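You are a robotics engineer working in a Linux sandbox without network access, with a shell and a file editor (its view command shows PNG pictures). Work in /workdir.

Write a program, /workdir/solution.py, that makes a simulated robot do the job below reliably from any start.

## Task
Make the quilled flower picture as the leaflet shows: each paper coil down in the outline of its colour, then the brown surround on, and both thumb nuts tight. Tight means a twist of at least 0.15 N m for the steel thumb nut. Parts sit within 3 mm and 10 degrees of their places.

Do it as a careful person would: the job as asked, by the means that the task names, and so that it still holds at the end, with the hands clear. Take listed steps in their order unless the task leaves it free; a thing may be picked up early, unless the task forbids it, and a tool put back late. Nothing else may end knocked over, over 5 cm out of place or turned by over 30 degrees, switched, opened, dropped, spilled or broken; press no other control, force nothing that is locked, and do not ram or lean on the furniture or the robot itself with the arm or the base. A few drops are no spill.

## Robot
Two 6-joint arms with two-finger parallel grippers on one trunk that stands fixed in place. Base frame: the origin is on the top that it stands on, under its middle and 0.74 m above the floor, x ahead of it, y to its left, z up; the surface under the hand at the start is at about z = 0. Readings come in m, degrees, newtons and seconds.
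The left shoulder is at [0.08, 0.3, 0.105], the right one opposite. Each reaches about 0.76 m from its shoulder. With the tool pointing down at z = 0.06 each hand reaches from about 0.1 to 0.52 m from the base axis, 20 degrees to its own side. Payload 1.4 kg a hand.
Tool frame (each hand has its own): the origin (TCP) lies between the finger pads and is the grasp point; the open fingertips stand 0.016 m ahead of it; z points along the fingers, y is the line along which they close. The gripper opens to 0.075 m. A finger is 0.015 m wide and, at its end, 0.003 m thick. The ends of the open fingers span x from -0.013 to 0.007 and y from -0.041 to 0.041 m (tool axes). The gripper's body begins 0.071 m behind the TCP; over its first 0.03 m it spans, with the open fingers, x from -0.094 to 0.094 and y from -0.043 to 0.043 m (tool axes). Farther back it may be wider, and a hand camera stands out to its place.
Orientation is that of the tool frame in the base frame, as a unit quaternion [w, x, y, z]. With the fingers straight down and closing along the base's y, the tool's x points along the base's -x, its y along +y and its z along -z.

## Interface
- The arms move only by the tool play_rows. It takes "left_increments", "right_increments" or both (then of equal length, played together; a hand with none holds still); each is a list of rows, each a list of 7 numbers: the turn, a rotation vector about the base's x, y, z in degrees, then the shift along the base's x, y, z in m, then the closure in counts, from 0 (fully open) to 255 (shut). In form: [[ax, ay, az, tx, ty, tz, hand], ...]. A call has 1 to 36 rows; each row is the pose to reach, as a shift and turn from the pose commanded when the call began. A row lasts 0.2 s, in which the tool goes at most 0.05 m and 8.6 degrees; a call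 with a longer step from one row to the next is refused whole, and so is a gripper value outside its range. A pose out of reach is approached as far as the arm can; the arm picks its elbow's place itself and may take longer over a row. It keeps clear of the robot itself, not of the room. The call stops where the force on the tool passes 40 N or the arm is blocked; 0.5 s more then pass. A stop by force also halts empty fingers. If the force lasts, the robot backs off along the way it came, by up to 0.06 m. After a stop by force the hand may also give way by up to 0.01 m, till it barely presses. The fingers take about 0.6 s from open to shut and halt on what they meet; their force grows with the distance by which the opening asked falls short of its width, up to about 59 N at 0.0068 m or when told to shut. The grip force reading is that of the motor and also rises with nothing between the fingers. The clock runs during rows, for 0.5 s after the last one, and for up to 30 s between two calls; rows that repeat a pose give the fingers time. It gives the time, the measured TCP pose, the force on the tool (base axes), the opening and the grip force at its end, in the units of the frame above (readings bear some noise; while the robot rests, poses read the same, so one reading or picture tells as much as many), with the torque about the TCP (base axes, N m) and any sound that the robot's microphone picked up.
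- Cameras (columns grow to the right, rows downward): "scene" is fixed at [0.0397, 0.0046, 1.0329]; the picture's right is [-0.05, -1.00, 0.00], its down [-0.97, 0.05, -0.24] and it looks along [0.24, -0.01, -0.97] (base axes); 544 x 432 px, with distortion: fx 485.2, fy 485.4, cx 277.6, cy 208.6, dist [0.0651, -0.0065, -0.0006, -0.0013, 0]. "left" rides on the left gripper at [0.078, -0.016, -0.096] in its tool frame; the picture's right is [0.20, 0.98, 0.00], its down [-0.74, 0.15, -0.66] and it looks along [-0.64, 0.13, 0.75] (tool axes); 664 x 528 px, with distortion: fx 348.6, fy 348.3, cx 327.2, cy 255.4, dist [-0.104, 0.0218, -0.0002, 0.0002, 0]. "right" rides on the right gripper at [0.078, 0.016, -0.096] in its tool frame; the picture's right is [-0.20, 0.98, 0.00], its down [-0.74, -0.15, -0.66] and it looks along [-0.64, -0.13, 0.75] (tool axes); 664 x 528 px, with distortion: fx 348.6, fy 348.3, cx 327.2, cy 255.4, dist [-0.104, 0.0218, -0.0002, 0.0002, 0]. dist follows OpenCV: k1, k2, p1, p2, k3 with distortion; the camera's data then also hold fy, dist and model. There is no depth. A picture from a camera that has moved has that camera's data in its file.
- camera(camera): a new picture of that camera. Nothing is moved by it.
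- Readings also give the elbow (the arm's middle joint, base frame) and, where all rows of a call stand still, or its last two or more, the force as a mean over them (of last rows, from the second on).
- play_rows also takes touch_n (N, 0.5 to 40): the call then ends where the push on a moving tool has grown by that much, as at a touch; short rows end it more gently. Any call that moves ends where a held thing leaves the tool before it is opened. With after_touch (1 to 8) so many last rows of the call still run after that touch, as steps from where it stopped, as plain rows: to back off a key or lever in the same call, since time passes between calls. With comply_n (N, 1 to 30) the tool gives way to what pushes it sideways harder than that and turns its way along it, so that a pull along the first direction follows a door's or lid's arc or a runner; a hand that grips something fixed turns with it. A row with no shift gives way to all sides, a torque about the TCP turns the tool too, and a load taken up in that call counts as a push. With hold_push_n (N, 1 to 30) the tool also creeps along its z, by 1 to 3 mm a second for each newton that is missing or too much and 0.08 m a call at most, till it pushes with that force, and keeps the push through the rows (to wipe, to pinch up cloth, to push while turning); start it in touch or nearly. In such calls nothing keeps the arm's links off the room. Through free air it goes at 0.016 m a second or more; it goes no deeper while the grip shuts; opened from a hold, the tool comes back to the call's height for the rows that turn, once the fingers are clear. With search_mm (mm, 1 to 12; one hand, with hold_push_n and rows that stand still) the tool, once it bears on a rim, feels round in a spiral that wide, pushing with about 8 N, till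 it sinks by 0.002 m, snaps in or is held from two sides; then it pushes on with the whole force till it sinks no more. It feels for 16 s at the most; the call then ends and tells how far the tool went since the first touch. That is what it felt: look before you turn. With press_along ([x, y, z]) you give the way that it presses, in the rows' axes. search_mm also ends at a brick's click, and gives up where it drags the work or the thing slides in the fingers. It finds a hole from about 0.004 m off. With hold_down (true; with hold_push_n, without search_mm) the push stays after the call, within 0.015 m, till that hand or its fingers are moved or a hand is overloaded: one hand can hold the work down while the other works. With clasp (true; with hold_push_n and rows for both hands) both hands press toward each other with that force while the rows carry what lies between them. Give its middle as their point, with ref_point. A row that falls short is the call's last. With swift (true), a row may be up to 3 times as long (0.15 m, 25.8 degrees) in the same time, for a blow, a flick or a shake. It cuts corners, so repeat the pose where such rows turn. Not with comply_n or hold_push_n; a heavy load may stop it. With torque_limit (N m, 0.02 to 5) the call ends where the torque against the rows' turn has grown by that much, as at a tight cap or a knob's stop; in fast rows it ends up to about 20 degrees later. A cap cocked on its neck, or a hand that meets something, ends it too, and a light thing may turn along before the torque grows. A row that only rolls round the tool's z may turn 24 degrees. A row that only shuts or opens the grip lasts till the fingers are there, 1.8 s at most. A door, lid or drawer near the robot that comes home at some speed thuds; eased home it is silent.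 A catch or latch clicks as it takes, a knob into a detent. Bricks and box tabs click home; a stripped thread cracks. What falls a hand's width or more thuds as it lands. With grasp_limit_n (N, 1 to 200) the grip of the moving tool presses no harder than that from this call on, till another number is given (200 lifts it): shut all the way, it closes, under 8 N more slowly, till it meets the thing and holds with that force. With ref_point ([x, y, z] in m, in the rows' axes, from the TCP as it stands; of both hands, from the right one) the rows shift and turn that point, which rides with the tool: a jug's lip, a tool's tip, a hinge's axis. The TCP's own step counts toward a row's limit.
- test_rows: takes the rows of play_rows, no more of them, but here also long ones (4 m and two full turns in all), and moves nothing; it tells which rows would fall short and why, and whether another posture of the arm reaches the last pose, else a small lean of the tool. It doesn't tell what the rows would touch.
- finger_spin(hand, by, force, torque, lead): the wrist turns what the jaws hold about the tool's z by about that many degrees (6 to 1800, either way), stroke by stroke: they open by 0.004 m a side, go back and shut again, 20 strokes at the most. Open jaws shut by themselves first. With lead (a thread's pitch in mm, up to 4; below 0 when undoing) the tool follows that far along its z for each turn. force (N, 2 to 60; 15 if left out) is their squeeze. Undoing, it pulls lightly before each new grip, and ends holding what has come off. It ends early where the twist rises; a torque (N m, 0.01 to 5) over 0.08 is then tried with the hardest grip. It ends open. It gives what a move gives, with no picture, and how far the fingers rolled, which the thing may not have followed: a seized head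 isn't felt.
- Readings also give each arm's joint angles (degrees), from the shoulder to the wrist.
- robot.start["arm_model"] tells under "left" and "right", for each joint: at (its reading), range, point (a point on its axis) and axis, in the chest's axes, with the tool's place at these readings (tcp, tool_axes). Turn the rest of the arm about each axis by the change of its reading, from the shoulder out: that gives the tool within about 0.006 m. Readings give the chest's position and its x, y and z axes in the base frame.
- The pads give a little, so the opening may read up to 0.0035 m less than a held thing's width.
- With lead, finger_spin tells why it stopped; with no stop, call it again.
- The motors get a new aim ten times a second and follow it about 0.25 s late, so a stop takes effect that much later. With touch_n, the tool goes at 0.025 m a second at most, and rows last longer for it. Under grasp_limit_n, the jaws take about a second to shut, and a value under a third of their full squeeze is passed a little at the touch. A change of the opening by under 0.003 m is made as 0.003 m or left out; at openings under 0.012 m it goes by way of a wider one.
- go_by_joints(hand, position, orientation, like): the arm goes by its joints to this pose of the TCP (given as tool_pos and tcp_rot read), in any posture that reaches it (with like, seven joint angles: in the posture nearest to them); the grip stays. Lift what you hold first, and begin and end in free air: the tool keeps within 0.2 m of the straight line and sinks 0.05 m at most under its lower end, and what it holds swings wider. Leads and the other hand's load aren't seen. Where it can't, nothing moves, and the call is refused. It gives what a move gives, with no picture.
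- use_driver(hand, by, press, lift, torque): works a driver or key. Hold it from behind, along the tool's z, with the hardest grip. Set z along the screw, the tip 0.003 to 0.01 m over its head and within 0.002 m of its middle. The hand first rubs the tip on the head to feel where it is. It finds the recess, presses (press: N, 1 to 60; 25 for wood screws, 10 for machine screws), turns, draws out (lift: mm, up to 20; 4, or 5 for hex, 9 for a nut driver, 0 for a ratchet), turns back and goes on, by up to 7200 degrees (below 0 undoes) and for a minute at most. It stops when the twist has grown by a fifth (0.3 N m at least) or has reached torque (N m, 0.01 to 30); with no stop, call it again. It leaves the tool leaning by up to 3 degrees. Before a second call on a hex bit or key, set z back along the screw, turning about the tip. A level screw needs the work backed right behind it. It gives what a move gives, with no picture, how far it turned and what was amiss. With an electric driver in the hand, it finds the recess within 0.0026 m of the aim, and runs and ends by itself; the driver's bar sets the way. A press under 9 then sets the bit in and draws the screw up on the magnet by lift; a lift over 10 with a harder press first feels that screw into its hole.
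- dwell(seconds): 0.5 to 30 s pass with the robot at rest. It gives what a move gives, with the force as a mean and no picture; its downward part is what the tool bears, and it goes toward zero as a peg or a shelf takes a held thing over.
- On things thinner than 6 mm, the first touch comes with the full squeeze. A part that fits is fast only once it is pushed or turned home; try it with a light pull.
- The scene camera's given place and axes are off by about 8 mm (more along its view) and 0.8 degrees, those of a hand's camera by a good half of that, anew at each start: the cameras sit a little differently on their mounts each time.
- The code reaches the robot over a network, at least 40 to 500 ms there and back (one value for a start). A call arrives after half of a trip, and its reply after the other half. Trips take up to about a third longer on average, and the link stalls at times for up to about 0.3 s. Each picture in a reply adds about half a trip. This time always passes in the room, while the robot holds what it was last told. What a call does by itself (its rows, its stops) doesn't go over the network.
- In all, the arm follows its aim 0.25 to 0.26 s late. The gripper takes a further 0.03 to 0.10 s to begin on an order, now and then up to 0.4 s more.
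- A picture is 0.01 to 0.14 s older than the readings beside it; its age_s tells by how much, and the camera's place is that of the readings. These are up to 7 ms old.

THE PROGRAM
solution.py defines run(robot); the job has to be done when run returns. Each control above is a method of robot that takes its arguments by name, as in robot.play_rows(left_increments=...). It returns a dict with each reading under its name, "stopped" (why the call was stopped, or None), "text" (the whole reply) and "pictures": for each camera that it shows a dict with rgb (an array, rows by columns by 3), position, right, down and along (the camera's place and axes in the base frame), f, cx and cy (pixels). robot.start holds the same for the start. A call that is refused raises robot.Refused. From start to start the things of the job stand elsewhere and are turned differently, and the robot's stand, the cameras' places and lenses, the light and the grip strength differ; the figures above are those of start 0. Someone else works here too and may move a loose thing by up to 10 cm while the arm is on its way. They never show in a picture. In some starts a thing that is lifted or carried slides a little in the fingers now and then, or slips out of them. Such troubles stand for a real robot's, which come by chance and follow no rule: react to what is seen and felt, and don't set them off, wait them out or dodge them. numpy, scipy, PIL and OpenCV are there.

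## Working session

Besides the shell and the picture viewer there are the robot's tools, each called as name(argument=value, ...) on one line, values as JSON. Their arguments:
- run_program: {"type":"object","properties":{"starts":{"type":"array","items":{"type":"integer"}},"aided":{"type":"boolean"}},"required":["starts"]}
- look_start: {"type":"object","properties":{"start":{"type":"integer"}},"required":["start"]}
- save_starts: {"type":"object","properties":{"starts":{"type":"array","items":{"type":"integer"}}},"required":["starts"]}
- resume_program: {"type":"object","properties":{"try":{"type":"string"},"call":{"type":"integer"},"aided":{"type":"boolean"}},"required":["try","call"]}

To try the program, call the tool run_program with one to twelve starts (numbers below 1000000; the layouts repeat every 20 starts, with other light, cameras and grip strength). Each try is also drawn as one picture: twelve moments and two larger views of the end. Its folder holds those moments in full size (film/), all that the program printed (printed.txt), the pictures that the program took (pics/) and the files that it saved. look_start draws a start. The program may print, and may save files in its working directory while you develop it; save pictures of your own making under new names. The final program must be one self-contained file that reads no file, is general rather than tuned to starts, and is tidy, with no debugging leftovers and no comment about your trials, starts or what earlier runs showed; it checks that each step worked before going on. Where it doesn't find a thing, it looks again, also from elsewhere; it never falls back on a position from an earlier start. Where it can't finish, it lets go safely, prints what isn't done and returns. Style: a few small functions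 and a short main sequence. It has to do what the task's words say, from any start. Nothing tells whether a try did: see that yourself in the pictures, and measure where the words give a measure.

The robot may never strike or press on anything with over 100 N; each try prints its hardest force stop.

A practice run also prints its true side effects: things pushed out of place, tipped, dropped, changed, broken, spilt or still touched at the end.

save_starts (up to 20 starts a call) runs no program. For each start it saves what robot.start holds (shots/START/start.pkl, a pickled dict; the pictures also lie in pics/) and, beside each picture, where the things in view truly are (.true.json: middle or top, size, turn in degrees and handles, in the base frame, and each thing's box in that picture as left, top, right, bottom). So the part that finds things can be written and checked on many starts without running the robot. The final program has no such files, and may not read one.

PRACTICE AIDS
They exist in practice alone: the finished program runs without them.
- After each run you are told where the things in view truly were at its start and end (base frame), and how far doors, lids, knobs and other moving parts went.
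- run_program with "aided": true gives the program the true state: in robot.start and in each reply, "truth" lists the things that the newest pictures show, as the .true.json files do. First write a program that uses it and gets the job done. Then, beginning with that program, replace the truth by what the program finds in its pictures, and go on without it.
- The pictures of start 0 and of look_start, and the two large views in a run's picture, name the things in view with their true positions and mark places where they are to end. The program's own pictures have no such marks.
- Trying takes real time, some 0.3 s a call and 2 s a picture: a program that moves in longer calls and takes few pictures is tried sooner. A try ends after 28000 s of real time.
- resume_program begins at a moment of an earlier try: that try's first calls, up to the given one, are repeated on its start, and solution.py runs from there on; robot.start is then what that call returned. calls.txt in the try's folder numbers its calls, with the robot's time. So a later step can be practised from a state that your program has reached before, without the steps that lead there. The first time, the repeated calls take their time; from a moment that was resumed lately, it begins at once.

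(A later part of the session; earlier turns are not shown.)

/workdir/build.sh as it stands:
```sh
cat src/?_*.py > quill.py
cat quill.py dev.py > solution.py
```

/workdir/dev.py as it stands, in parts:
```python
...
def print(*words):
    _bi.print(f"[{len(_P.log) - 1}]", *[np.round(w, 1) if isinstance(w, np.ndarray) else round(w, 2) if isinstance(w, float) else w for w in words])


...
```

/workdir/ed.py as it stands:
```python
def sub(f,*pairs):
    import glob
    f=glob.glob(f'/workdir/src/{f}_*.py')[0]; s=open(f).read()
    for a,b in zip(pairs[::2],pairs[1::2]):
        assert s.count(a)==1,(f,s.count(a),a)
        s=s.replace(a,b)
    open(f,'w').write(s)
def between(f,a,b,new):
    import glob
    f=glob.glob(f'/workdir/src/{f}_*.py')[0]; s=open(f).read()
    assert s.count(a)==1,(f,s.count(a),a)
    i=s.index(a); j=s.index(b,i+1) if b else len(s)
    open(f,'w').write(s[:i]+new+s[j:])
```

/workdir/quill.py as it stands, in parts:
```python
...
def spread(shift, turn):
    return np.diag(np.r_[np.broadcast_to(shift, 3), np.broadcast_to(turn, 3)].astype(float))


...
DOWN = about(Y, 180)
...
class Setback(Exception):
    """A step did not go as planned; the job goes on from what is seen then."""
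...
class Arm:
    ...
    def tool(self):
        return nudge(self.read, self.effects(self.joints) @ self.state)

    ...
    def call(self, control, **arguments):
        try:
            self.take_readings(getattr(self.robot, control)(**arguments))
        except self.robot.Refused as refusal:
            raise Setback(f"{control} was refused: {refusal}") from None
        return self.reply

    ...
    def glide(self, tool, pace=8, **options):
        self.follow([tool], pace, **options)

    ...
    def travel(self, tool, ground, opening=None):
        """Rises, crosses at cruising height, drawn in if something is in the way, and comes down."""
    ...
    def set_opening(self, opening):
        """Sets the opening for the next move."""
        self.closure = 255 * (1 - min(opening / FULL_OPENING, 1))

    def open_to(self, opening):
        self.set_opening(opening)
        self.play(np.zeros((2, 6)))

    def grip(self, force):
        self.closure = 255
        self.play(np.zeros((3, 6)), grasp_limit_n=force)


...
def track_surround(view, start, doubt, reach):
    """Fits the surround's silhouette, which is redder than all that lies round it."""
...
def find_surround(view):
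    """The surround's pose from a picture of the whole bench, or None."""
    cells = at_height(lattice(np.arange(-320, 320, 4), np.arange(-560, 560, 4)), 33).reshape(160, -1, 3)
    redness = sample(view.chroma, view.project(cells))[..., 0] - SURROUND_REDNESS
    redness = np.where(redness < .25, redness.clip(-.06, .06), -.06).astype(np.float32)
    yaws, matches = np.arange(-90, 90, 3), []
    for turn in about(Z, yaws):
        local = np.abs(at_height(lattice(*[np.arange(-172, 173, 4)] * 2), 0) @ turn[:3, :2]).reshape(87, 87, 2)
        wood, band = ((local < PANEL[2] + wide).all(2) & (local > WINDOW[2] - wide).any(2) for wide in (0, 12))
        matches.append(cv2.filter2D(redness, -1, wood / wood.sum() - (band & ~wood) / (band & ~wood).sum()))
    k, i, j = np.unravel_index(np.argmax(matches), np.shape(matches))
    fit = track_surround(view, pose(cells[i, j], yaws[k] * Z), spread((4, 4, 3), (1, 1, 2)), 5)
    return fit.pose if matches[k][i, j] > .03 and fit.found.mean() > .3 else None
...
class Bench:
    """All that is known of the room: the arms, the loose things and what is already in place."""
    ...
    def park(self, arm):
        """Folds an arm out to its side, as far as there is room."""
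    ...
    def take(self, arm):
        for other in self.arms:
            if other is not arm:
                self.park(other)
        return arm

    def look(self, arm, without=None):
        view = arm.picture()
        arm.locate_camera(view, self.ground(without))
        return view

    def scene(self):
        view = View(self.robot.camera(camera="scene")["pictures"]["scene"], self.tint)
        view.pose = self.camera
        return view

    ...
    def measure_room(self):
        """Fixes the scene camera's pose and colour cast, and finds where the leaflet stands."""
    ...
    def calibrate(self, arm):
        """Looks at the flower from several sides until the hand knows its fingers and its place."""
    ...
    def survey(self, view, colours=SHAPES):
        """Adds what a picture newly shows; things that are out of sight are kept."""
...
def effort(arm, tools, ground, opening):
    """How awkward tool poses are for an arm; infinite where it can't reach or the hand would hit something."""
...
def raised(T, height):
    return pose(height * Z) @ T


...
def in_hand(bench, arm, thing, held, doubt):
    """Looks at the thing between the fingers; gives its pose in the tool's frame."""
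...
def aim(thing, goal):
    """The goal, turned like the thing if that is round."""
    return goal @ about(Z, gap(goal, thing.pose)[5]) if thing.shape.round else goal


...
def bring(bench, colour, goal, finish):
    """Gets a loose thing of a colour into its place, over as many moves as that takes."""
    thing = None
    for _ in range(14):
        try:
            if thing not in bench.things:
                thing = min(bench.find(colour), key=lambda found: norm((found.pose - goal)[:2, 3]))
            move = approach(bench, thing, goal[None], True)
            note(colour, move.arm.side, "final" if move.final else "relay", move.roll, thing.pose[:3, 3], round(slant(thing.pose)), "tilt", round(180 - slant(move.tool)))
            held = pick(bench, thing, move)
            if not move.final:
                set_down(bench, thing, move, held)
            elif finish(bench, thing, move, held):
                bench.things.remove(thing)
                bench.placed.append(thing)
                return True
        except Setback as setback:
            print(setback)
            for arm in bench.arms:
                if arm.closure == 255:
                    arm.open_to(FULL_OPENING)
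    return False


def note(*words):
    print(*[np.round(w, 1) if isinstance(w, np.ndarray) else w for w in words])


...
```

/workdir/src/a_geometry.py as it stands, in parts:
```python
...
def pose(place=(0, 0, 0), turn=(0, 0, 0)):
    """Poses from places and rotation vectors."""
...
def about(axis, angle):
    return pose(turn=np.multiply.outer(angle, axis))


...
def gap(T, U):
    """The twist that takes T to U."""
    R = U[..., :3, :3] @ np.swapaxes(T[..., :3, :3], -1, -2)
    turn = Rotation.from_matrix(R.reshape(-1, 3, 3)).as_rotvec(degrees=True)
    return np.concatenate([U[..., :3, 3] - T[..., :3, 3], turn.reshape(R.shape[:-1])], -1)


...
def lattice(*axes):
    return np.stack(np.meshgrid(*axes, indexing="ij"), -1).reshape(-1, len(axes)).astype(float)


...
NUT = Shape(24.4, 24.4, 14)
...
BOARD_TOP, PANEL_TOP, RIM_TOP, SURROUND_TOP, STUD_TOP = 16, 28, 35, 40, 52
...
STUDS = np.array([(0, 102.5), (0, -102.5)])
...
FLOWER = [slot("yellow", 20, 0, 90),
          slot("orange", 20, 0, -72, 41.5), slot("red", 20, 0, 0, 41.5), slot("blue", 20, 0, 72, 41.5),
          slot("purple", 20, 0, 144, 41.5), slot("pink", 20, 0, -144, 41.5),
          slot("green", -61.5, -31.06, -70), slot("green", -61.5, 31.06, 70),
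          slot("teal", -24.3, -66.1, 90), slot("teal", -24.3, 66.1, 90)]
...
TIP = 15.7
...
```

```bash
cd /workdir && python3 - <<'E'
from ed import *
sub('d',"spread((4, 4, 3), (1, 1, 2)), 5)","spread((4, 4, 1), (.3, .3, 2)), 5)",".reshape(160, -1, 3)",".reshape(160, -1, 3)","4)), 33)","4)), 30)")
between('g',"def note(*words):",None,'''# ---------------------------------------------------------------- the surround

SURROUND_HOME = pose((0, 0, PANEL_TOP + 6))


def surround_grasp(bench):
    """The easiest grasp on the middle of a bar: the arm, the grasp in the surround's frame, the bar's width, the goal."""
    ground, options = bench.ground(bench.surround), []
    for x, y, width, heading in (-97, 0, 16, 90), (97, 0, 16, 90), (0, -102.5, 25, 0), (0, 102.5, 25, 0):
        for turn, tilt, half_turns in lattice((0, 180), (-10, 0, 10, 20), (0, 1)):
            grasp = pose((x, y, -3 + abs(tilt) / 10), (heading + turn) * Z) @ DOWN @ about(Y, -tilt) @ pose(-TIP * Z)
            goal = SURROUND_HOME @ about(Z, 180 * half_turns)
            tools = np.array([raised(T, height) @ grasp for T in (bench.surround, goal) for height in (0, 45)])
            swing = norm(gap(bench.surround, goal)[3:])
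            options += [(effort(arm, tools, ground, width + 8).sum() + .3 * abs(tilt) + BAR_COST * abs(y) / 100 + swing,
                         arm, grasp, width, goal) for arm in bench.arms]
    cost, *best = min(options, key=lambda option: option[0])
    if cost == np.inf:
        raise Setback("the surround can't be grasped")
    return best


BAR_COST = 10


def see_surround(bench, arm, doubt, reach):
    view = bench.look(arm)
    fit = track_surround(view, bench.surround, doubt, reach)
    note("surround", round(fit.found.mean(), 2), len(fit.found), gap(bench.surround, fit.pose), np.sqrt(np.diag(fit.covariance)) * 10)
    if fit.found.mean() < .4:
        raise Setback("the surround is not where it was")
    bench.surround = fit.pose


def lay_surround(bench):
    arm, grasp, width, goal = surround_grasp(bench)
    note(arm.side, grasp[:3, 3], gap(DOWN, grasp))
    bench.take(arm).travel(raised(bench.surround, 55) @ grasp, bench.ground(), width + 16)
    see_surround(bench, arm, spread((4, 4, 1), (.4, .4, 2)), 6)
    arm.glide(raised(bench.surround, 16) @ grasp, 12)
    see_surround(bench, arm, spread((1, 1, .5), (.2, .2, .5)), 3)
    arm.glide(bench.surround @ grasp, 6)
    bench.look(arm)
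    held = inv(arm.tool) @ bench.surround
    arm.grip(200)
    note("opening", arm.opening)
    arm.glide(raised(bench.surround, 42) @ inv(held), 8)
    for height in 38, 30, 27, 26, 20, 12, 0, None:
        bench.surround = arm.tool @ held
        view = bench.look(arm)
        view.pose = arm.mount
        fit = track_surround(view, held, spread((1, 1, 1), (2, .5, .5)), 5)
        note("  in hand", round(fit.found.mean(), 2), len(fit.found), gap(held, fit.pose), np.sqrt(np.diag(fit.covariance)) * 10)
        held = fit.pose
        bench.surround = arm.tool @ held
        note("  off", gap(goal, bench.surround), arm.reply[arm.side + "_ft_force"])
        bench.scene()
        if height is not None:
            arm.glide(raised(goal, height) @ inv(held), 12 if height == 38 else 4)
    arm.open_to(width + 8)
    arm.glide(raised(arm.tool, 45))
    see_surround(bench, arm, spread((2, 2, 3), (1, 1, 1)), 6)
    note("  laid", gap(goal, bench.surround))


# ---------------------------------------------------------------- the nuts

def screw_on(bench, thing, move, held):
    arm, goal = move.arm, move.release
    held = in_hand(bench, arm, thing, held, spread((1.5, .7, .4), (.5, .5, .1)))
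    arm.travel(raised(goal, 12) @ inv(held), bench.ground(thing))
    for height in 4, 1.5, -2, -5, None:
        held = in_hand(bench, arm, thing, held, spread((.7, .4, .3), (.3, .5, .1)))
        goal = aim(thing, goal)
        note("  off", gap(goal, thing.pose), arm.reply[arm.side + "_ft_force"])
        if height is not None:
            arm.glide(raised(goal, height - 1) @ inv(held), 4)
    for by in 360, 1800, 1800:
        reply = arm.call("finger_spin", hand=arm.side, by=by, force=15, torque=.25, lead=1.5)
        note(reply["text"][:600])
        bench.look(arm)
        note("  tool", arm.tool[:3, 3])
    arm.set_opening(40)
    arm.glide(raised(arm.tool, 30))
    return True


def note(*words):
    print(*[np.round(w, 1) if isinstance(w, np.ndarray) else w for w in words])


def run(robot):
    bench = Bench(robot)
    bench.measure_room()
    view = bench.scene()
    bench.surround = find_surround(view)
    note("surround", gap(pose((0, 265, 30)), bench.surround))
    bench.survey(view)
    for arm in bench.arms:
        bench.calibrate(arm)
    for place in FLOWER[1:2]:
        bring(bench, place.colour, place.pose, seat)
    lay_surround(bench)
    bench.fixed.map[bench.fixed.map == STUD_TOP] = SURROUND_TOP
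    for stud in STUDS:
        bring(bench, "steel", pose(np.r_[stud, STUD_TOP + NUT.height / 2]), screw_on)
    for arm in bench.arms:
        bench.park(arm)
''')
sub('g',"for _ in range(14):","for _ in range(5):")
E
sh build.sh
```

```text
(no output)
```

run_program(starts=[3,6,7,2], aided=true)

```text
start 3: the program ran to its end; ended at 417 s after 195 calls; force stops 0; side effects: none; picture: runs/009_start3/film.png
truly, at the start (base frame, m): centre coil middle [0.201, -0.134, 0.009], turned 80.0 degrees; petal coil middle [0.252, -0.31, 0.025], turned 46.0 degrees; petal coil middle [0.462, -0.364, 0.025], turned 89.0 degrees; petal coil middle [0.198, -0.021, 0.009], turned -92.0 degrees; petal coil middle [0.334, -0.224, 0.025], turned 90.0 degrees; petal coil middle [0.542, -0.282, 0.025], turned 19.0 degrees; leaf coil middle [0.53, 0.035, 0.025], turned -77.0 degrees; bud coil middle [0.2, -0.216, 0.009], turned 7.0 degrees; leaf coil middle [0.49, -0.21, 0.025], turned -126.0 degrees; bud coil middle [0.532, -0.152, 0.025], turned 100.0 degrees; picture surround middle [0.335, 0.3, 0.03], turned -90.0 degrees; steel thumb nut middle [0.483, -0.101, 0.023], turned -154.0 degrees; steel thumb nut middle [0.531, 0.121, 0.023], turned -106.0 degrees; quilling board middle [0.38, 0.035, 0.013], turned -90.0 degrees; picture panel middle [0.335, 0.035, 0.034], turned -90.0 degrees; orange t-shirt middle [0.394, 0.607, 0.038], its own corners (two of the hem, then the upper outer ends) [[0.35, 0.622, 0.005], [0.405, 0.625, 0.005], [0.493, 0.626, 0.005], [0.349, 0.555, 0.005]], the middle of its top edge [0.424, 0.605, 0.061], 19% lying open
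truly, at the end (base frame, m): centre coil middle [0.201, -0.134, 0.009], turned 80.0 degrees; petal coil middle [0.252, -0.31, 0.025], turned 46.0 degrees; petal coil middle [0.369, -0.004, 0.037], turned -71.0 degrees; petal coil middle [0.198, -0.021, 0.009], turned -92.0 degrees; petal coil middle [0.334, -0.224, 0.025], turned 90.0 degrees; petal coil middle [0.542, -0.282, 0.025], turned 19.0 degrees; leaf coil middle [0.53, 0.035, 0.025], turned -77.0 degrees; bud coil middle [0.2, -0.216, 0.009], turned 7.0 degrees; leaf coil middle [0.49, -0.21, 0.025], turned -126.0 degrees; bud coil middle [0.532, -0.152, 0.025], turned 100.0 degrees; picture surround middle [0.336, 0.034, 0.034], turned -89.0 degrees; steel thumb nut middle [0.337, -0.069, 0.053], turned -135.0 degrees; steel thumb nut middle [0.345, 0.192, 0.023], turned 158.0 degrees; orange t-shirt middle [0.394, 0.607, 0.038], its own corners (two of the hem, then the upper outer ends) [[0.35, 0.622, 0.005], [0.405, 0.625, 0.005], [0.493, 0.626, 0.005], [0.349, 0.555, 0.005]], the middle of its top edge [0.424, 0.605, 0.061], 19% lying open; grey shirt tray middle [0.4, 0.615, 0.043], turned -90.0 degrees
 [-1.4, -2.2, 4.2]
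[182] in hand 0.59 [-0.7 -0.1  0.3 -0.2  1.6 -0. ] free [ 0.9  0.3 -1.3 -2.1  4.2 -0.7] at [-0.4  0.4 11.3] 23.7
[182]   off [ 0.9 -0.2  3.3 -0.9  1.   0. ] [3.4, 2.4, 11.1]
[184] in hand 0.5 [-0.2 -0.1 -1.1  0.  -1.8  0. ] free [ 2.4  0.4 -4.2 -0.  -0.7  1.9] at [-0.7  0.3 10.3] 23.7
[184]   off [-0.8 -2.1 -2.9  0.6 -1.  -0. ] [3.4, 2.8, 9.2]
[186] in hand 0.51 [ 0.5  0.2 -0.9 -0.  -1.2  0. ] free [ 3.4  0.8 -4.2 -0.7  0.9  0.4] at [-0.2  0.5  9.3] 23.7
[186]   off [-1.3 -2.2 -2.2  0.5 -1.1  0. ] [-0.9, -1.6, 11.0]
[187] time: 355.0
left_tool_pos: [0.0876, 0.4713, 0.158]
left_tcp_rot: [0.002, -0.587, 0.809, 0.027]
left_ft_force: [0.1, -0.2, 0.0]
left_ft_torque: [-0.01, 0.02, 0.0]
left_grip_width: 0.0399
left_finger_force: 0.0
left_joint angles: [-77.4, -13.5, 0.0, 108.7, 82.6, 92.2, -5.5]
left_elbow: [0.0509, 0.2591, 0.3622]
right_tool_pos: [0.3338, -0.0635, 0.0632]
right_tcp_rot: [-0.025, 0.632, 0.775, -0.008]
right_ft_force: [0.4, -0.8, -0.5]
right_ft_torque: [0.08, -0.2, 0.07]
right_grip_width: 0.0243
right_finger_force: 9.3
right_joint angles: [33.1, 18.4, 0.0, 97.6, 65.7, 87.5, 111.5]
right_elbow: [0.1458
[188]   tool [   1.1 -102.6   63.1]
[189] time: 381.6
left_tool_pos: [0.0876, 0.4712, 0.158]
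left_tcp_rot: [0.002, -0.587, 0.809, 0.027]
left_ft_force: [0.2, -0.3, 0.0]
left_ft_torque: [-0.01, 0.02, -0.01]
left_grip_width: 0.0399
left_finger_force: 0.1
left_joint angles: [-77.4, -13.5, 0.0, 108.7, 82.7, 92.2, -5.5]
left_elbow: [0.0509, 0.2591, 0.3622]
right_tool_pos: [0.3351, -0.0673, 0.064]
right_tcp_rot: [-0.028, 0.674, 0.738, -0.003]
right_ft_force: [1.3, 1.5, 0.3]
right_ft_torque: [-0.1, -0.02, -0.01]
right_grip_width: 0.0237
right_finger_force: 13.1
right_joint angles: [32.6, 16.6, 0.0, 99.9, 64.7, 87.1, 117.4]
right_elbow: [0.14
[190]   tool [   1.6 -105.6   63.8]
[191] time: 407.3
left_tool_pos: [0.0876, 0.4712, 0.158]
left_tcp_rot: [0.002, -0.587, 0.809, 0.027]
left_ft_force: [0.2, -0.2, 0.3]
left_ft_torque: [0.03, -0.02, -0.01]
left_grip_width: 0.0399
left_finger_force: 0.0
left_joint angles: [-77.4, -13.5, 0.0, 108.7, 82.7, 92.2, -5.5]
left_elbow: [0.0509, 0.2591, 0.3622]
right_tool_pos: [0.3355, -0.0722, 0.0643]
right_tcp_rot: [-0.028, 0.679, 0.734, -0.005]
right_ft_force: [-0.9, 1.9, 0.1]
right_ft_torque: [-0.05, -0.16, 0.02]
right_grip_width: 0.0237
right_finger_force: 13.1
right_joint angles: [32.0, 16.2, 0.0, 100.2, 65.0, 87.1, 117.5]
right_elbow: [0
[192]   tool [   1.8 -110.4   64.3]
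[195] cpu 10 robot time 416.9

start 6: the program ran to its end; ended at 476 s after 181 calls; force stops 0; side effects: none; picture: runs/009_start6/film.png
truly, at the start (base frame, m): centre coil middle [0.339, -0.115, 0.025], turned -127.0 degrees; petal coil middle [0.273, -0.34, 0.025], turned 176.0 degrees; petal coil middle [0.333, -0.401, 0.009], turned -18.0 degrees; petal coil middle [0.189, 0.02, 0.009], turned 100.0 degrees; petal coil middle [0.342, -0.182, 0.025], turned 31.0 degrees; petal coil middle [0.468, -0.345, 0.025], turned 151.0 degrees; leaf coil middle [0.467, -0.132, 0.025], turned 108.0 degrees; bud coil middle [0.191, -0.215, 0.009], turned 124.0 degrees; leaf coil middle [0.47, -0.263, 0.025], turned 172.0 degrees; bud coil middle [0.531, 0.106, 0.025], turned 178.0 degrees; picture surround middle [0.335, 0.3, 0.03], turned -90.0 degrees; steel thumb nut middle [0.519, -0.096, 0.023], turned 12.0 degrees; steel thumb nut middle [0.517, 0.017, 0.023], turned -108.0 degrees; quilling board middle [0.38, 0.035, 0.013], turned -90.0 degrees; picture panel middle [0.335, 0.035, 0.034], turned -90.0 degrees; orange t-shirt middle [0.394, 0.607, 0.038], its own corners (two of the hem, then the upper outer ends) [[0.35, 0.622, 0.005], [0.405, 0.625, 0.005], [0.493, 0.626, 0.005], [0.349, 0.555, 0.005]], the middle of its top edge [0.424, 0.605, 0.061], 19% lying open
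truly, at the end (base frame, m): centre coil middle [0.339, -0.115, 0.025], turned -127.0 degrees; petal coil middle [0.273, -0.34, 0.025], turned 176.0 degrees; petal coil middle [0.333, -0.401, 0.009], turned -18.0 degrees; petal coil middle [0.189, 0.02, 0.009], turned 100.0 degrees; petal coil middle [0.421, -0.178, 0.025], turned 22.0 degrees; petal coil middle [0.468, -0.345, 0.025], turned 151.0 degrees; leaf coil middle [0.467, -0.132, 0.025], turned 108.0 degrees; bud coil middle [0.191, -0.215, 0.009], turned 124.0 degrees; leaf coil middle [0.47, -0.263, 0.025], turned 172.0 degrees; bud coil middle [0.531, 0.106, 0.025], turned 178.0 degrees; picture surround middle [0.335, 0.036, 0.034], turned -90.0 degrees; steel thumb nut middle [0.336, -0.067, 0.053], turned 36.0 degrees; steel thumb nut middle [0.345, 0.191, 0.023], turned -42.0 degrees; orange t-shirt middle [0.394, 0.607, 0.038], its own corners (two of the hem, then the upper outer ends) [[0.35, 0.622, 0.005], [0.405, 0.625, 0.005], [0.493, 0.626, 0.005], [0.349, 0.555, 0.005]], the middle of its top edge [0.424, 0.605, 0.061], 19% lying open; grey shirt tray middle [0.4, 0.615, 0.043], turned -90.0 degrees
] [2.0, 0.5, -0.2]
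[168] in hand 0.55 [ 0.4  0.1 -0.4 -0.1  0.4  0. ] free [ 2.6  0.4 -2.8  0.4  3.1 11.3] at [ 1.5  0.4 10.8] 24.1
[168]   off [-1.  -0.4  2.2 -0.3  0.4  0. ] [0.7, -0.8, 0.7]
[170] in hand 0.57 [ 1.2  0.2 -0.6  0.1 -0.9  0. ] free [ 2.4  0.5 -2.2 -0.4 -0.6 10. ] at [ 2.7  0.6 10.2] 24.1
[170]   off [-2.6 -1.5 -1.9  0.1 -0.2  0. ] [-1.8, -1.9, -2.1]
[172] in hand 0.58 [ 0.3  0.  -0.4  0.  -0.3  0. ] free [ 1.4  0.1 -1.7  0.3  0.6  7.4] at [3.  0.6 9.7] 24.1
[172]   off [-2.8 -1.7 -1.5  0.2 -0.3  0. ] [-4.3, -2.9, 2.7]
[173] time: 400.2
left_tool_pos: [0.1103, 0.4886, 0.157]
left_tcp_rot: [0.026, -0.632, 0.774, 0.002]
left_ft_force: [0.2, 0.8, 0.4]
left_ft_torque: [0.02, -0.01, -0.02]
left_grip_width: 0.0399
left_finger_force: 0.1
left_joint angles: [-76.9, -9.0, 0.0, 105.3, 81.3, 88.3, 1.6]
left_elbow: [0.055, 0.2789, 0.3659]
right_tool_pos: [0.3379, -0.065, 0.0645]
right_tcp_rot: [-0.01, 0.668, 0.744, -0.004]
right_ft_force: [-2.0, -0.2, 0.6]
right_ft_torque: [0.0, -0.11, -0.01]
right_grip_width: 0.0244
right_finger_force: 10.8
right_joint angles: [33.7, 17.1, 0.0, 98.8, 64.8, 89.0, 117.6]
right_elbow: [0.1411, 
[174]   tool [   1.5 -105.6   64.2]
[175] time: 424.7
left_tool_pos: [0.1103, 0.4886, 0.157]
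left_tcp_rot: [0.026, -0.632, 0.774, 0.002]
left_ft_force: [-0.7, 0.4, 0.6]
left_ft_torque: [-0.01, -0.01, -0.02]
left_grip_width: 0.0399
left_finger_force: 0.0
left_joint angles: [-76.9, -9.0, 0.0, 105.3, 81.3, 88.3, 1.6]
left_elbow: [0.055, 0.2789, 0.3659]
right_tool_pos: [0.3396, -0.0709, 0.0644]
right_tcp_rot: [-0.019, 0.678, 0.735, -0.001]
right_ft_force: [1.6, 1.6, 1.1]
right_ft_torque: [-0.08, -0.09, 0.01]
right_grip_width: 0.0231
right_finger_force: 11.6
right_joint angles: [32.2, 16.5, 0.0, 99.8, 64.4, 88.0, 117.6]
right_elbow: [0.139
[176]   tool [   2.7 -111.1   64.6]
[177] time: 465.4
left_tool_pos: [0.1103, 0.4886, 0.157]
left_tcp_rot: [0.026, -0.632, 0.774, 0.002]
left_ft_force: [-0.3, 1.3, 0.4]
left_mean force: [0.04, 0.02, 0.0]
left_ft_torque: [0.01, -0.01, -0.01]
left_grip_width: 0.0399
left_finger_force: 0.1
left_joint angles: [-76.9, -9.0, 0.0, 105.3, 81.3, 88.3, 1.7]
left_elbow: [0.055, 0.2789, 0.3659]
right_tool_pos: [0.3388, -0.0801, 0.0596]
right_tcp_rot: [-0.011, 0.682, 0.731, -0.013]
right_ft_force: [1.6, 2.0, -0.7]
right_mean force: [2.35, 1.4, 0.34]
right_ft_torque: [-0.04, -0.04, 0.02]
right_grip_width: 0.0
right_finger_force: 2.9
right_joint ang
[178]   tool [   2.6 -121.    59.7]
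[181] cpu 14 robot time 475.4

start 7: the program ran to its end; ended at 132 s after 64 calls; force stops 0; side effects: none; picture: runs/009_start7/film.png
truly, at the start (base frame, m): centre coil middle [0.176, -0.003, 0.009], turned -139.0 degrees; petal coil middle [0.27, -0.065, 0.025], turned -50.0 degrees; petal coil middle [0.538, -0.063, 0.025], turned -38.0 degrees; petal coil middle [0.28, 0.008, 0.025], turned 48.0 degrees; petal coil middle [0.48, -0.043, 0.025], turned 77.0 degrees; petal coil middle [0.328, -0.133, 0.025], turned -92.0 degrees; leaf coil middle [0.393, -0.033, 0.025], turned 170.0 degrees; bud coil middle [0.206, -0.105, 0.009], turned 90.0 degrees; leaf coil middle [0.488, -0.158, 0.025], turned -95.0 degrees; bud coil middle [0.494, 0.077, 0.025], turned 118.0 degrees; picture surround middle [0.335, 0.45, 0.03], turned -90.0 degrees; steel thumb nut middle [0.525, 0.024, 0.023], turned -68.0 degrees; steel thumb nut middle [0.54, 0.24, 0.023], turned 113.0 degrees; quilling board middle [0.38, 0.185, 0.013], turned -90.0 degrees; picture panel middle [0.335, 0.185, 0.034], turned -90.0 degrees; quilling leaflet middle [0.665, 0.185, 0.133], turned -90.0 degrees
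truly, at the end (base frame, m): centre coil middle [0.176, -0.003, 0.009], turned -139.0 degrees; petal coil middle [0.27, -0.065, 0.025], turned -50.0 degrees; petal coil middle [0.368, 0.146, 0.037], turned -72.0 degrees; petal coil middle [0.28, 0.008, 0.025], turned 48.0 degrees; petal coil middle [0.48, -0.043, 0.025], turned 77.0 degrees; petal coil middle [0.328, -0.133, 0.025], turned -92.0 degrees; leaf coil middle [0.393, -0.033, 0.025], turned 170.0 degrees; bud coil middle [0.206, -0.105, 0.009], turned 90.0 degrees; leaf coil middle [0.488, -0.158, 0.025], turned -95.0 degrees; bud coil middle [0.494, 0.077, 0.025], turned 118.0 degrees; picture surround middle [0.335, 0.45, 0.03], turned -90.0 degrees; steel thumb nut middle [0.525, 0.024, 0.023], turned -68.0 degrees; steel thumb nut middle [0.54, 0.24, 0.023], turned 113.0 degrees; picture panel middle [0.335, 0.185, 0.034], turned -90.0 degrees; quilling board middle [0.38, 0.185, 0.013], turned -90.0 degrees; orange t-shirt middle [0.394, 0.757, 0.038], its own corners (two of the hem, then the upper outer ends) [[0.35, 0.772, 0.005], [0.405, 0.775, 0.005], [0.493, 0.776, 0.005], [0.349, 0.705, 0.005]], the middle of its top edge [0.424, 0.755, 0.061], 19% lying open
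[4] surround [ 0.8 -0.6  0.6  0.6  0.   0.4]
[27] orange right relay 0.0 [ 203.8 -248.6   24.2] 0 tilt 20
[42] orange left final 0 [   9.6 -163.7   24.2] 0 tilt 0
[46] in hand 0.85 [-1.   0.3 -0.3 -0.  -0.9  0.1] free [-1.7  0.6  0.6 -0.7 -1.8  0.5] at [ 3.3  0.3 16. ] 23.0
[48] in hand 0.67 [-0.   0.   0.1 -0.1  0.  -0.2] free [-0.5  0.3  0.6 -1.4 -0.5  0.1] at [ 3.3  0.4 16.1] 23.0
[48]   off [ 0.9 -0.7 22.2 -0.1  0.2  0.2] [3.1, -1.5, 0.0]
[50] in hand 0.68 [ 0.   0.  -0.  -0.1 -0.1  0.1] free [-0.2  0.2  0.2 -0.8 -0.4  0.3] at [ 3.3  0.4 16.1] 23.0
[50]   off [-0.7  0.3 12.9 -0.1  0.2  0. ] [2.2, -1.6, 1.0]
[52] in hand 0.69 [-0.   0.   0.  -0.1 -0.   0. ] free [-0.3  0.2  0.4 -0.9 -0.3  0.2] at [ 3.3  0.4 16.1] 23.0
[52]   off [ 1.3  0.3  9.2 -0.1 -0.3 -0.2] [-2.9, 1.9, 0.4]
[54] in hand 0.69 [-0.   0.   0.1 -0.  -0.   0.1] free [-0.5  0.2  0.7 -1.1 -0.6  0.3] at [ 3.2  0.4 16.2] 23.0
[54]   off [ 0.6  0.5  8.3  0.1 -0.1  0.2] [3.9, -0.6, -0.2]
[56] in hand 0.71 [-0.1  0.   0.1 -0.   0.1 -0. ] free [-0.3  0.2  0.4 -1.  -0.2  0.1] at [ 3.2  0.4 16.2] 23.0
[56]   off [ 0.1 -0.6  1.  -0.  -0.5 -0.1] [3.0, -2.2, 3.9]
[59]   seated 0.85 [-0.2  0.4 -0.2  0.2  0.   0.4] [ 0.4 -0.1 -1.4  0.4 -2.5  0. ]
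[59] left [-97.    2.7  13.5] [-97.    2.7  13.5  -7.9   7.9  89.8]
[62] surround 0.41 164 [-2.2  1.   1.  -0.6  0.3 -0.3] [0.7 1.7 4.4 2.8 1.7 0.5]
[64] surround 0.0 1 [0. 0. 0. 0. 0. 0.] [10. 10.  5.  2.  2.  5.]
Traceback (most recent call last):
  File "solution.py", line 1437, in run
    _run(_P)
    ~~~~^^^^
  File "solution.py", line 1388, in run
    lay_surround(bench)
    ~~~~~~~~~~~~^^^^^^^
  File "solution.py", line 1326, in lay_surround
    see_surround(bench, arm, spread((1, 1, .5), (.2, .2, .5)), 3)
    ~~~~~~~~~~~~^^^^^^^^^^^^^^^^^^^^^^^^^^^^^^^^^^^^^^^^^^^^^^^^^
  File "solution.py", line 1316, in see_surround
    raise Setback("the surround is not where it was")
<run_path>.Setback: the surround is not where it was

[64] cpu 6 robot time 132.0

start 2: the program ran to its end; ended at 358 s after 186 calls; force stops 1, the hardest at 46 N; side effects: none; picture: runs/009_start2/film.png
truly, at the start (base frame, m): centre coil middle [0.179, -0.087, 0.025], turned 81.0 degrees; petal coil middle [0.129, -0.168, 0.009], turned -91.0 degrees; petal coil middle [0.291, -0.196, 0.025], turned -147.0 degrees; petal coil middle [0.25, -0.071, 0.025], turned 175.0 degrees; petal coil middle [0.487, -0.208, 0.025], turned 53.0 degrees; petal coil middle [0.442, -0.298, 0.025], turned -170.0 degrees; leaf coil middle [0.408, -0.134, 0.025], turned -131.0 degrees; bud coil middle [0.211, -0.331, 0.009], turned 0.0 degrees; leaf coil middle [0.306, -0.308, 0.025], turned 45.0 degrees; bud coil middle [0.443, -0.012, 0.025], turned -120.0 degrees; picture surround middle [0.285, 0.35, 0.03], turned -90.0 degrees; steel thumb nut middle [0.351, -0.084, 0.023], turned 41.0 degrees; steel thumb nut middle [0.479, 0.19, 0.023], turned 132.0 degrees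; quilling board middle [0.33, 0.085, 0.013], turned -90.0 degrees; picture panel middle [0.285, 0.085, 0.034], turned -90.0 degrees; quilling leaflet middle [0.613, 0.1, 0.133], turned -90.0 degrees
truly, at the end (base frame, m): centre coil middle [0.179, -0.087, 0.025], turned 81.0 degrees; petal coil middle [0.129, -0.168, 0.009], turned -91.0 degrees; petal coil middle [0.318, 0.045, 0.037], turned -72.0 degrees; petal coil middle [0.218, -0.151, 0.025], turned 169.0 degrees; petal coil middle [0.487, -0.208, 0.025], turned 53.0 degrees; petal coil middle [0.442, -0.298, 0.025], turned -170.0 degrees; leaf coil middle [0.408, -0.134, 0.025], turned -131.0 degrees; bud coil middle [0.211, -0.331, 0.009], turned 0.0 degrees; leaf coil middle [0.306, -0.308, 0.025], turned 45.0 degrees; bud coil middle [0.443, -0.012, 0.025], turned -120.0 degrees; picture surround middle [0.285, 0.085, 0.034], turned -90.0 degrees; steel thumb nut middle [0.305, -0.02, 0.053], turned -78.0 degrees; steel thumb nut middle [0.351, 0.265, 0.028], turned -139.0 degrees; orange t-shirt middle [0.344, 0.657, 0.038], its own corners (two of the hem, then the upper outer ends) [[0.3, 0.672, 0.005], [0.355, 0.675, 0.005], [0.443, 0.676, 0.005], [0.299, 0.605, 0.005]], the middle of its top edge [0.374, 0.655, 0.061], 19% lying open; grey shirt tray middle [0.35, 0.665, 0.043], turned -90.0 degrees; picture panel middle [0.285, 0.085, 0.034], turned -90.0 degrees
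n hand 0.58 [-2.4  0.4 -1.3  0.  -1.4  0. ] free [-0.1 -0.  -4.1 -0.5 -0.3  5.4] at [-1.8  0.2  9.6] 23.8
[95]   off [ 2.3  3.1 12.2  0.3 -1.6 -0. ] [4.3, 0.8, 24.0]
[97] in hand 0.21 [-5.7  1.3 -1.   0.2  0.7  0. ] free [-1.3 -0.3 -7.   5.1 -0.7  5.9] at [-7.4  1.6  8.5] 24.2
[97] the steel part can't be seen in the hand
[102] steel left final 0 [ -8.  101.9  67.1] 1 tilt 0
[106] in hand 0.61 [-0.7 -0.8  0.2  0.8  0.1 -0. ] free [-1.3 -1.   0.8  2.5 -0.3 -6.9] at [-1.4 -0.8 12.5] 23.8
[108] in hand 0.56 [-0.1  0.   0.   0.3 -0.4 -0. ] free [-3.2  0.1  3.4  5.2 -3.1 -9.5] at [-1.4 -0.8 12.6] 23.8
[108]   off [-1.1 -0.4 11.9 -0.6 -0.4  0. ] [-1.0, 0.2, 0.6]
[110] in hand 0.64 [-0.8  0.1  0.7  0.   1.9 -0. ] free [-2.7  0.2  3.1  2.5  2.9 -2.4] at [-2.2 -0.7 13.3] 23.6
[110]   off [ 2.1 -0.1  5.5 -0.3  1.6  0. ] [-0.2, 1.0, 5.7]
[112] in hand 0.33 [-4.2 -0.5 -0.2 -0.   1.1  0. ] free [-4.3 -0.8  1.2  6.7  6.3  3.6] at [-6.4 -1.3 13. ] 23.8
[112] the steel part can't be seen in the hand
[115] the steel part is not where it was
[123] steel left relay 0.0 [ 12.3 172.9  24.3] 1 tilt 10
[135] steel left final 0 [ -63.5 -226.3   24.6] 2 tilt 0
[139] in hand 0.62 [ 2.1 -0.1 -0.5  0.3  0.1  0. ] free [ 5.2 -0.8 -4.1  0.6  3.2 10.7] at [ 0.5 -0.1 11. ] 24.0
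[143] in hand 0.38 [ 0.1 -0.  -0.7 -0.1 -1.1 -0. ] free [ 3.2 -0.2 -4.3 -4.5  1.3  4.1] at [ 0.6 -0.1 10.4] 24.0
[143] the steel part can't be seen in the hand
[150] steel left final 0 [  67.3 -168.4   25.5] 3 tilt 0
[154] in hand 0.62 [ 2.9 -0.4 -0.5  0.  -0.3  0. ] free [ 4.9 -1.  -2.6  0.9  2.3  6.5] at [ 1.  -0.4 11.1] 23.8
[157] in hand 0.56 [ 0.6  0.  -0.8 -0.1 -1.8 -0. ] free [ 0.9 -0.6 -1.5  3.5 -4.7  9.5] at [ 1.6 -0.4 10.3] 23.6
[157]   off [ 0.3  0.8 16.3 -1.2 -1.5  0. ] [5.4, -3.9, 8.7]
[159] in hand 0.47 [-0.5  0.1 -0.6  0.1 -1.6  0. ] free [ -1.4  -0.5  -0.9   3.5 -10.6  10.3] at [ 1.2 -0.3  9.6] 23.8
[159]   off [-1.6  0.5 14.1 -1.  -1.1  0. ] [1.2, 3.1, 17.8]
[161] in hand 0.6 [ 0.1 -0.1 -0.9  0.2 -2.   0. ] free [-0.3 -0.6 -1.3  2.7 -7.2  9.2] at [ 1.3 -0.3  8.7] 23.8
[161]   off [-2.   0.1 14.6 -1.3 -1.7  0. ] [3.3, 2.4, 30.1]
[162] the left arm stopped: stopped in row 4 (left hand): the force on the tool passed its limit at 46 N (the readings are from after the stop); the commanded pose is now the measured one
[165] the steel part is not where it was
[168] the steel part is not where it was
[171] the steel part is not where it was
[185] that spot can't be looked at
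[186] cpu 12 robot time 357.8
```

```bash
cd /workdir; for s in 3 6 2; do echo == $s; grep "^\[\|Trace" runs/009_start$s/printed.txt | grep -v "in hand 0.. *\[.*free" | cut -c1-150 | sed -n 1,75p | grep -v "in hand.*free"; done
```

```text
== 3
[4] surround [0.8 0.5 1.5 0.5 0.3 0.3]
[27] orange right final 0 [ 127.3 -400.2   24.3] 0 tilt 0
[34]   off [-0.2 -0.5 22.3 -0.2 -0.1  0.1] [-1.6, -1.7, -1.2]
[36]   off [ 0.2 -0.  14.3 -0.  -0.2  0.1] [1.0, 0.4, 1.8]
[38]   off [-0.4  0.9  9.   0.3  0.   0.3] [1.0, 0.6, 0.0]
[40]   off [-1.4 -0.   7.1  0.2  0.2 -0. ] [0.4, 0.9, 0.0]
[42]   off [ 0.2  0.8  2.8  0.2 -0.1 -0.1] [-0.4, 0.0, 1.5]
[45]   seated 0.87 [ 0.3 -0.3 -0.1 -0.1  0.  -0.1] [ 0.2  0.2 -0.9  0.3  0.5 -0.2]
[45] left [-97.    0.   12.7] [-97.    0.   12.7  -0.   -0.  -90. ]
[50] surround 0.57 270 [-1.8 -0.2 -0.9 -0.5 -0.  -0.1] [0.4 2.4 1.8 0.9 1.  0.4]
[52] surround 0.56 183 [ 0.4 -0.1  1.3  0.3  0.4  0. ] [0.2 1.9 1.6 1.  0.8 0.3]
[55] opening 15.3
[57]   in hand 0.0 1 [0. 0. 0. 0. 0. 0.] [10. 10. 10. 20.  5.  5.]
[57]   off [ -1.9 263.5  37.   -0.    1.2   0.2] [0.2, -0.2, -1.8]
[61]   in hand 0.0 1 [0. 0. 0. 0. 0. 0.] [10. 10. 10. 20.  5.  5.]
[61]   off [ 2.4 -0.6 38.6 -0.   0.1 -0. ] [-1.3, 3.2, -2.3]
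[64]   in hand 0.0 1 [0. 0. 0. 0. 0. 0.] [10. 10. 10. 20.  5.  5.]
[64]   off [-1.1  0.2 30.6  0.3  0.3  0. ] [1.7, -0.3, 0.1]
[67]   in hand 0.0 1 [0. 0. 0. 0. 0. 0.] [10. 10. 10. 20.  5.  5.]
[67]   off [-1.1 -0.5 25.9 -0.1  0.1  0. ] [0.3, -2.1, -1.4]
[70]   in hand 0.0 1 [0. 0. 0. 0. 0. 0.] [10. 10. 10. 20.  5.  5.]
[70]   off [ 0.2 -0.  27.1  0.1 -0.3 -0. ] [-1.3, 1.9, -1.7]
[73]   in hand 0.0 1 [0. 0. 0. 0. 0. 0.] [10. 10. 10. 20.  5.  5.]
[73]   off [ 0.3  0.8 21.5  0.1 -0.8 -0.1] [0.4, -4.0, 2.2]
[76]   in hand 0.0 1 [0. 0. 0. 0. 0. 0.] [10. 10. 10. 20.  5.  5.]
[76]   off [ 0.4  0.6 16.3  0.3 -0.5 -0.3] [-3.3, -0.1, 6.0]
[79]   in hand 0.0 1 [0. 0. 0. 0. 0. 0.] [10. 10. 10. 20.  5.  5.]
[79]   off [ 0.9  0.8  6.2  0.4 -0.5 -0.6] [-4.4, -0.4, 16.0]
[83] surround 0.63 192 [ 0.6  2.2  1.   0.1  1.3 -0.9] [0.4 1.  1.3 1.  0.5 0.4]
[83]   laid [ 1.5  3.   7.2  0.5  0.8 -1.5]
[88] steel left final 0 [197.   86.6  24. ] 3 tilt 0
[94]   off [ 0.3  2.5 13.4 -0.1 -0.4 -0. ] [-0.5, 0.2, 0.9]
[96]   off [ 0.8  0.3  3.2 -0.3 -0.2 -0. ] [-1.3, 0.3, 4.6]
[98]   off [ 0.6  0.5  2.8 -0.1 -0.8 -0. ] [3.8, -2.9, 11.1]
[100]   off [ 0.5  0.4  2.4 -0.4 -1.3  0. ] [0.9, 0.4, 16.2]
[102]   off [ 0.9  0.6  2.6 -0.3 -1.5 -0. ] [4.2, -1.9, 28.6]
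[103] time: 206.5
[104]   tool [ -2.7 129.4  63.5]
[105] time: 209.4
[106]   tool [ -2.6 129.4  63.5]
[107] time: 212.3
[108]   tool [ -2.6 129.4  63.5]
[117] steel right final 0 [ 148.4 -135.2   25. ] 3 tilt 0
[124]   off [-1.9  0.5 12.2  0.2 -0.3 -0. ] [1.1, 0.8, 1.1]
[126]   off [-0.5  1.5  4.   0.4 -0.2  0. ] [-0.4, 0.5, 0.4]
[128]   off [-1.   1.1  3.9  0.3  0.1  0. ] [-2.0, 0.0, 4.0]
[130]   off [ 1.3  2.5  0.7 -0.2  1.7 -0. ] [2.5, 3.1, 13.4]
[132] the steel part can't be seen in the hand
[137] steel right final 0 [  -1.6 -103.8   55.6] 2 tilt 0
[143]   off [-1.6  0.4 13.1 -0.1  0.1 -0. ] [-0.2, 0.1, 0.8]
[145]   off [-1.   0.2  3.6 -0.4  0.6 -0. ] [1.6, 2.0, 4.3]
[147]   off [-0.9  0.1  3.5 -0.3  0.7 -0. ] [3.3, 3.3, 9.7]
[149]   off [ 1.2  1.2 -2.7 -0.3  0.9  0. ] [0.4, 0.2, 8.0]
== 6
[5] surround [0.7 0.2 1.5 0.4 0.3 0.2]
[31] the orange part is not where it was
[41] the orange part is not where it was
[51] the orange part is not where it was
[61] the orange part is not where it was
[71] the orange part is not where it was
[71] left [-97.    0.   12.7] [-97.    0.   12.7  -0.   -0.  -90. ]
[76] surround 0.65 239 [-0.7 -0.8 -1.2  0.  -0.2 -0.3] [0.4 2.3 1.7 1.3 0.6 0.4]
[78] surround 0.63 166 [-0.2 -0.7  0.  -0.2  0.3  0.2] [0.3 2.1 1.2 1.1 0.6 0.3]
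[81] opening 15.2
[83]   in hand 0.0 1 [0. 0. 0. 0. 0. 0.] [10. 10. 10. 20.  5.  5.]
[83]   off [ -3.6 264.5  37.    0.4   0.9   0.2] [1.5, 0.7, -1.9]
[87]   in hand 0.0 1 [0. 0. 0. 0. 0. 0.] [10. 10. 10. 20.  5.  5.]
[87]   off [ 1.7 -0.1 37.4 -0.3 -0.  -0.1] [-1.2, 2.6, -1.6]
[90]   in hand 0.0 1 [0. 0. 0. 0. 0. 0.] [10. 10. 10. 20.  5.  5.]
[90]   off [-0.7  0.4 30.  -0.1  0.1  0. ] [1.0, 0.8, -0.9]
[93]   in hand 0.0 1 [0. 0. 0. 0. 0. 0.] [10. 10. 10. 20.  5.  5.]
[93]   off [-0.8 -0.4 27.4  0.3 -0.2 -0.1] [0.1, 0.4, 0.5]
[96]   in hand 0.0 1 [0. 0. 0. 0. 0. 0.] [10. 10. 10. 20.  5.  5.]
[96]   off [-1.1 -0.8 25.6  0.1 -0.1  0. ] [0.8, -1.2, -0.1]
[99]   in hand 0.0 1 [0. 0. 0. 0. 0. 0.] [10. 10. 10. 20.  5.  5.]
[99]   off [-0.4 -0.8 22.7 -0.2 -0.3  0.1] [0.0, -4.5, 4.6]
[102]   in hand 0.0 1 [0. 0. 0. 0. 0. 0.] [10. 10. 10. 20.  5.  5.]
[102]   off [-0.2 -0.8 11.4 -0.2  0.2  0.2] [0.6, -1.6, 4.2]
[105]   in hand 0.0 1 [0. 0. 0. 0. 0. 0.] [10. 10. 10. 20.  5.  5.]
[105]   off [-0.3 -1.   3.6 -0.3  0.1  0.1] [-5.8, -0.7, 7.4]
[109] surround 0.78 167 [ 0.6  0.9  7.  -0.8 -0.3 -0.4] [0.4 2.2 1.4 1.1 0.6 0.4]
[109]   laid [ 0.3 -0.1 10.6 -1.1 -0.3 -0.3]
[116] steel left relay 0.0 [181.6 -17.5  23.7] 2 tilt 20
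[128] steel left final 0 [ -81.4 -166.1   24.4] 3 tilt 0
[134]   off [-0.5 -2.5 13.3 -0.7 -0.5 -0. ] [1.7, -0.5, 0.9]
[136]   off [-0.1  0.7  4.3  0.1  0.   0. ] [-0.5, -0.7, 0.8]
[138]   off [ 0.1  1.   3.7 -0.  -0.5  0. ] [5.0, -3.9, 8.6]
[140]   off [-1.3  1.5  3.8 -0.6 -1.3  0. ] [-0.8, 0.7, 15.7]
[142]   off [-1.3  1.5  3.9 -0.4 -1.2 -0. ] [4.7, -2.8, 30.3]
[143] time: 315.7
[144]   tool [ 10.9 115.6  60.7]
[145] time: 318.9
[146]   tool [ 10.8 115.5  60.7]
[147] time: 322.1
[148]   tool [ 10.8 115.5  60.7]
[157] steel right final 0 [ 184.7 -130.3   25. ] 3 tilt 0
[164]   off [ 1.8  0.5 13.2  0.1 -0.3 -0. ] [0.9, 0.4, 0.9]
[166]   off [-0.6 -0.3  2.1 -0.   0.1  0. ] [2.0, 0.5, -0.2]
[168]   off [-1.  -0.4  2.2 -0.3  0.4  0. ] [0.7, -0.8, 0.7]
[170]   off [-2.6 -1.5 -1.9  0.1 -0.2  0. ] [-1.8, -1.9, -2.1]
[172]   off [-2.8 -1.7 -1.5  0.2 -0.3  0. ] [-4.3, -2.9, 2.7]
[173] time: 400.2
[174]   tool [   1.5 -105.6   64.2]
[175] time: 424.7
[176]   tool [   2.7 -111.1   64.6]
[177] time: 465.4
[178]   tool [   2.6 -121.    59.7]
[181] cpu 14 robot time 475.4
== 2
[4] surround [ 0.5 -0.2  0.6  0.7  0.3  0.3]
[27] orange right final 0 [   5.6 -281.6   24.3] 0 tilt 0
[32]   off [-1.1  0.9 22.9  0.2 -0.  -0.1] [1.6, 2.1, 1.2]
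[34]   off [-0.8  0.2 13.7  0.3  0.   0.4] [-1.7, -2.7, -1.3]
[36]   off [-0.   0.1  8.6 -0.   0.1  0.2] [-2.7, -2.8, -0.7]
[38]   off [0.  0.3 8.5 0.1 0.1 0.1] [-1.8, -2.7, -1.3]
[40]   off [-0.1  0.7 -0.7  0.3  0.2  0.2] [2.0, 2.5, 0.7]
[43]   seated 0.91 [ 0.1 -0.5 -0.1 -0.   0.   0.1] [ 0.1  0.2 -1.   0.8 -0.3  0.3]
[43] left [-97.    0.   12.7] [-97.    0.   12.7  -0.   -0.  -90. ]
[48] surround 0.62 288 [-0.5 -1.1 -1.3 -0.4 -0.6 -0.2] [0.4 2.3 1.5 1.  0.6 0.4]
[50] surround 0.62 204 [-0.1 -0.3  0.1  0.  -0.2  0.2] [0.3 2.2 1.3 0.9 0.7 0.3]
[53] opening 15.2
[55]   in hand 0.0 1 [0. 0. 0. 0. 0. 0.] [10. 10. 10. 20.  5.  5.]
[55]   off [ -2.9 261.7  35.5   0.2  -0.2   0.2] [0.7, 0.9, -0.9]
[59]   in hand 0.0 1 [0. 0. 0. 0. 0. 0.] [10. 10. 10. 20.  5.  5.]
[59]   off [ 0.   0.7 37.5  0.1  0.1 -0. ] [-0.8, 3.3, -1.4]
[62]   in hand 0.0 1 [0. 0. 0. 0. 0. 0.] [10. 10. 10. 20.  5.  5.]
[62]   off [-0.1  0.5 30.2 -0.1 -0.2 -0.1] [1.4, 0.2, -1.1]
[65]   in hand 0.0 1 [0. 0. 0. 0. 0. 0.] [10. 10. 10. 20.  5.  5.]
[65]   off [ 0.3 -0.3 27.4 -0.1 -0.1  0.2] [-0.4, 0.6, 0.3]
[68]   in hand 0.0 1 [0. 0. 0. 0. 0. 0.] [10. 10. 10. 20.  5.  5.]
[68]   off [-0.2  0.4 25.8 -0.  -0.1  0.2] [-0.9, 0.3, -0.5]
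[71]   in hand 0.0 1 [0. 0. 0. 0. 0. 0.] [10. 10. 10. 20.  5.  5.]
[71]   off [ 0.1 -0.  22.5 -0.  -0.2 -0.1] [0.2, -1.4, 3.0]
[74]   in hand 0.0 1 [0. 0. 0. 0. 0. 0.] [10. 10. 10. 20.  5.  5.]
[74]   off [ 0.5 -0.3 15.6  0.6 -0.5 -0.3] [-4.1, -0.6, 7.9]
[77]   in hand 0.0 1 [0. 0. 0. 0. 0. 0.] [10. 10. 10. 20.  5.  5.]
[77]   off [ 1.9  0.2  0.6  0.4 -0.6 -0.1] [-2.6, -2.5, 9.5]
[81] surround 0.54 236 [-0.2  0.3 15.1 -0.6  4.  -0.2] [0.4 3.3 1.2 1.  0.5 0.4]
[81]   laid [ 1.7  0.5 15.7 -0.2  3.4 -0.2]
[86] steel left final 0 [195.1 106.8  25.4] 2 tilt 0
[93]   off [ 1.1  2.3 14.9 -0.2 -0.6  0. ] [5.5, -1.8, 9.0]
[95]   off [ 2.3  3.1 12.2  0.3 -1.6 -0. ] [4.3, 0.8, 24.0]
[97] the steel part can't be seen in the hand
[102] steel left final 0 [ -8.  101.9  67.1] 1 tilt 0
[108]   off [-1.1 -0.4 11.9 -0.6 -0.4  0. ] [-1.0, 0.2, 0.6]
[110]   off [ 2.1 -0.1  5.5 -0.3  1.6  0. ] [-0.2, 1.0, 5.7]
[112] the steel part can't be seen in the hand
[115] the steel part is not where it was
[123] steel left relay 0.0 [ 12.3 172.9  24.3] 1 tilt 10
[135] steel left final 0 [ -63.5 -226.3   24.6] 2 tilt 0
[143] the steel part can't be seen in the hand
[150] steel left final 0 [  67.3 -168.4   25.5] 3 tilt 0
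[157]   off [ 0.3  0.8 16.3 -1.2 -1.5  0. ] [5.4, -3.9, 8.7]
[159]   off [-1.6  0.5 14.1 -1.  -1.1  0. ] [1.2, 3.1, 17.8]
[161]   off [-2.   0.1 14.6 -1.3 -1.7  0. ] [3.3, 2.4, 30.1]
[162] the left arm stopped: stopped in row 4 (left hand): the force on the tool passed its limit at 46 N (the readings are from after the stop); the c
[165] the steel part is not where it was
[168] the steel part is not where it was
[171] the steel part is not where it was
[185] that spot can't be looked at
[186] cpu 12 robot time 357.8
```

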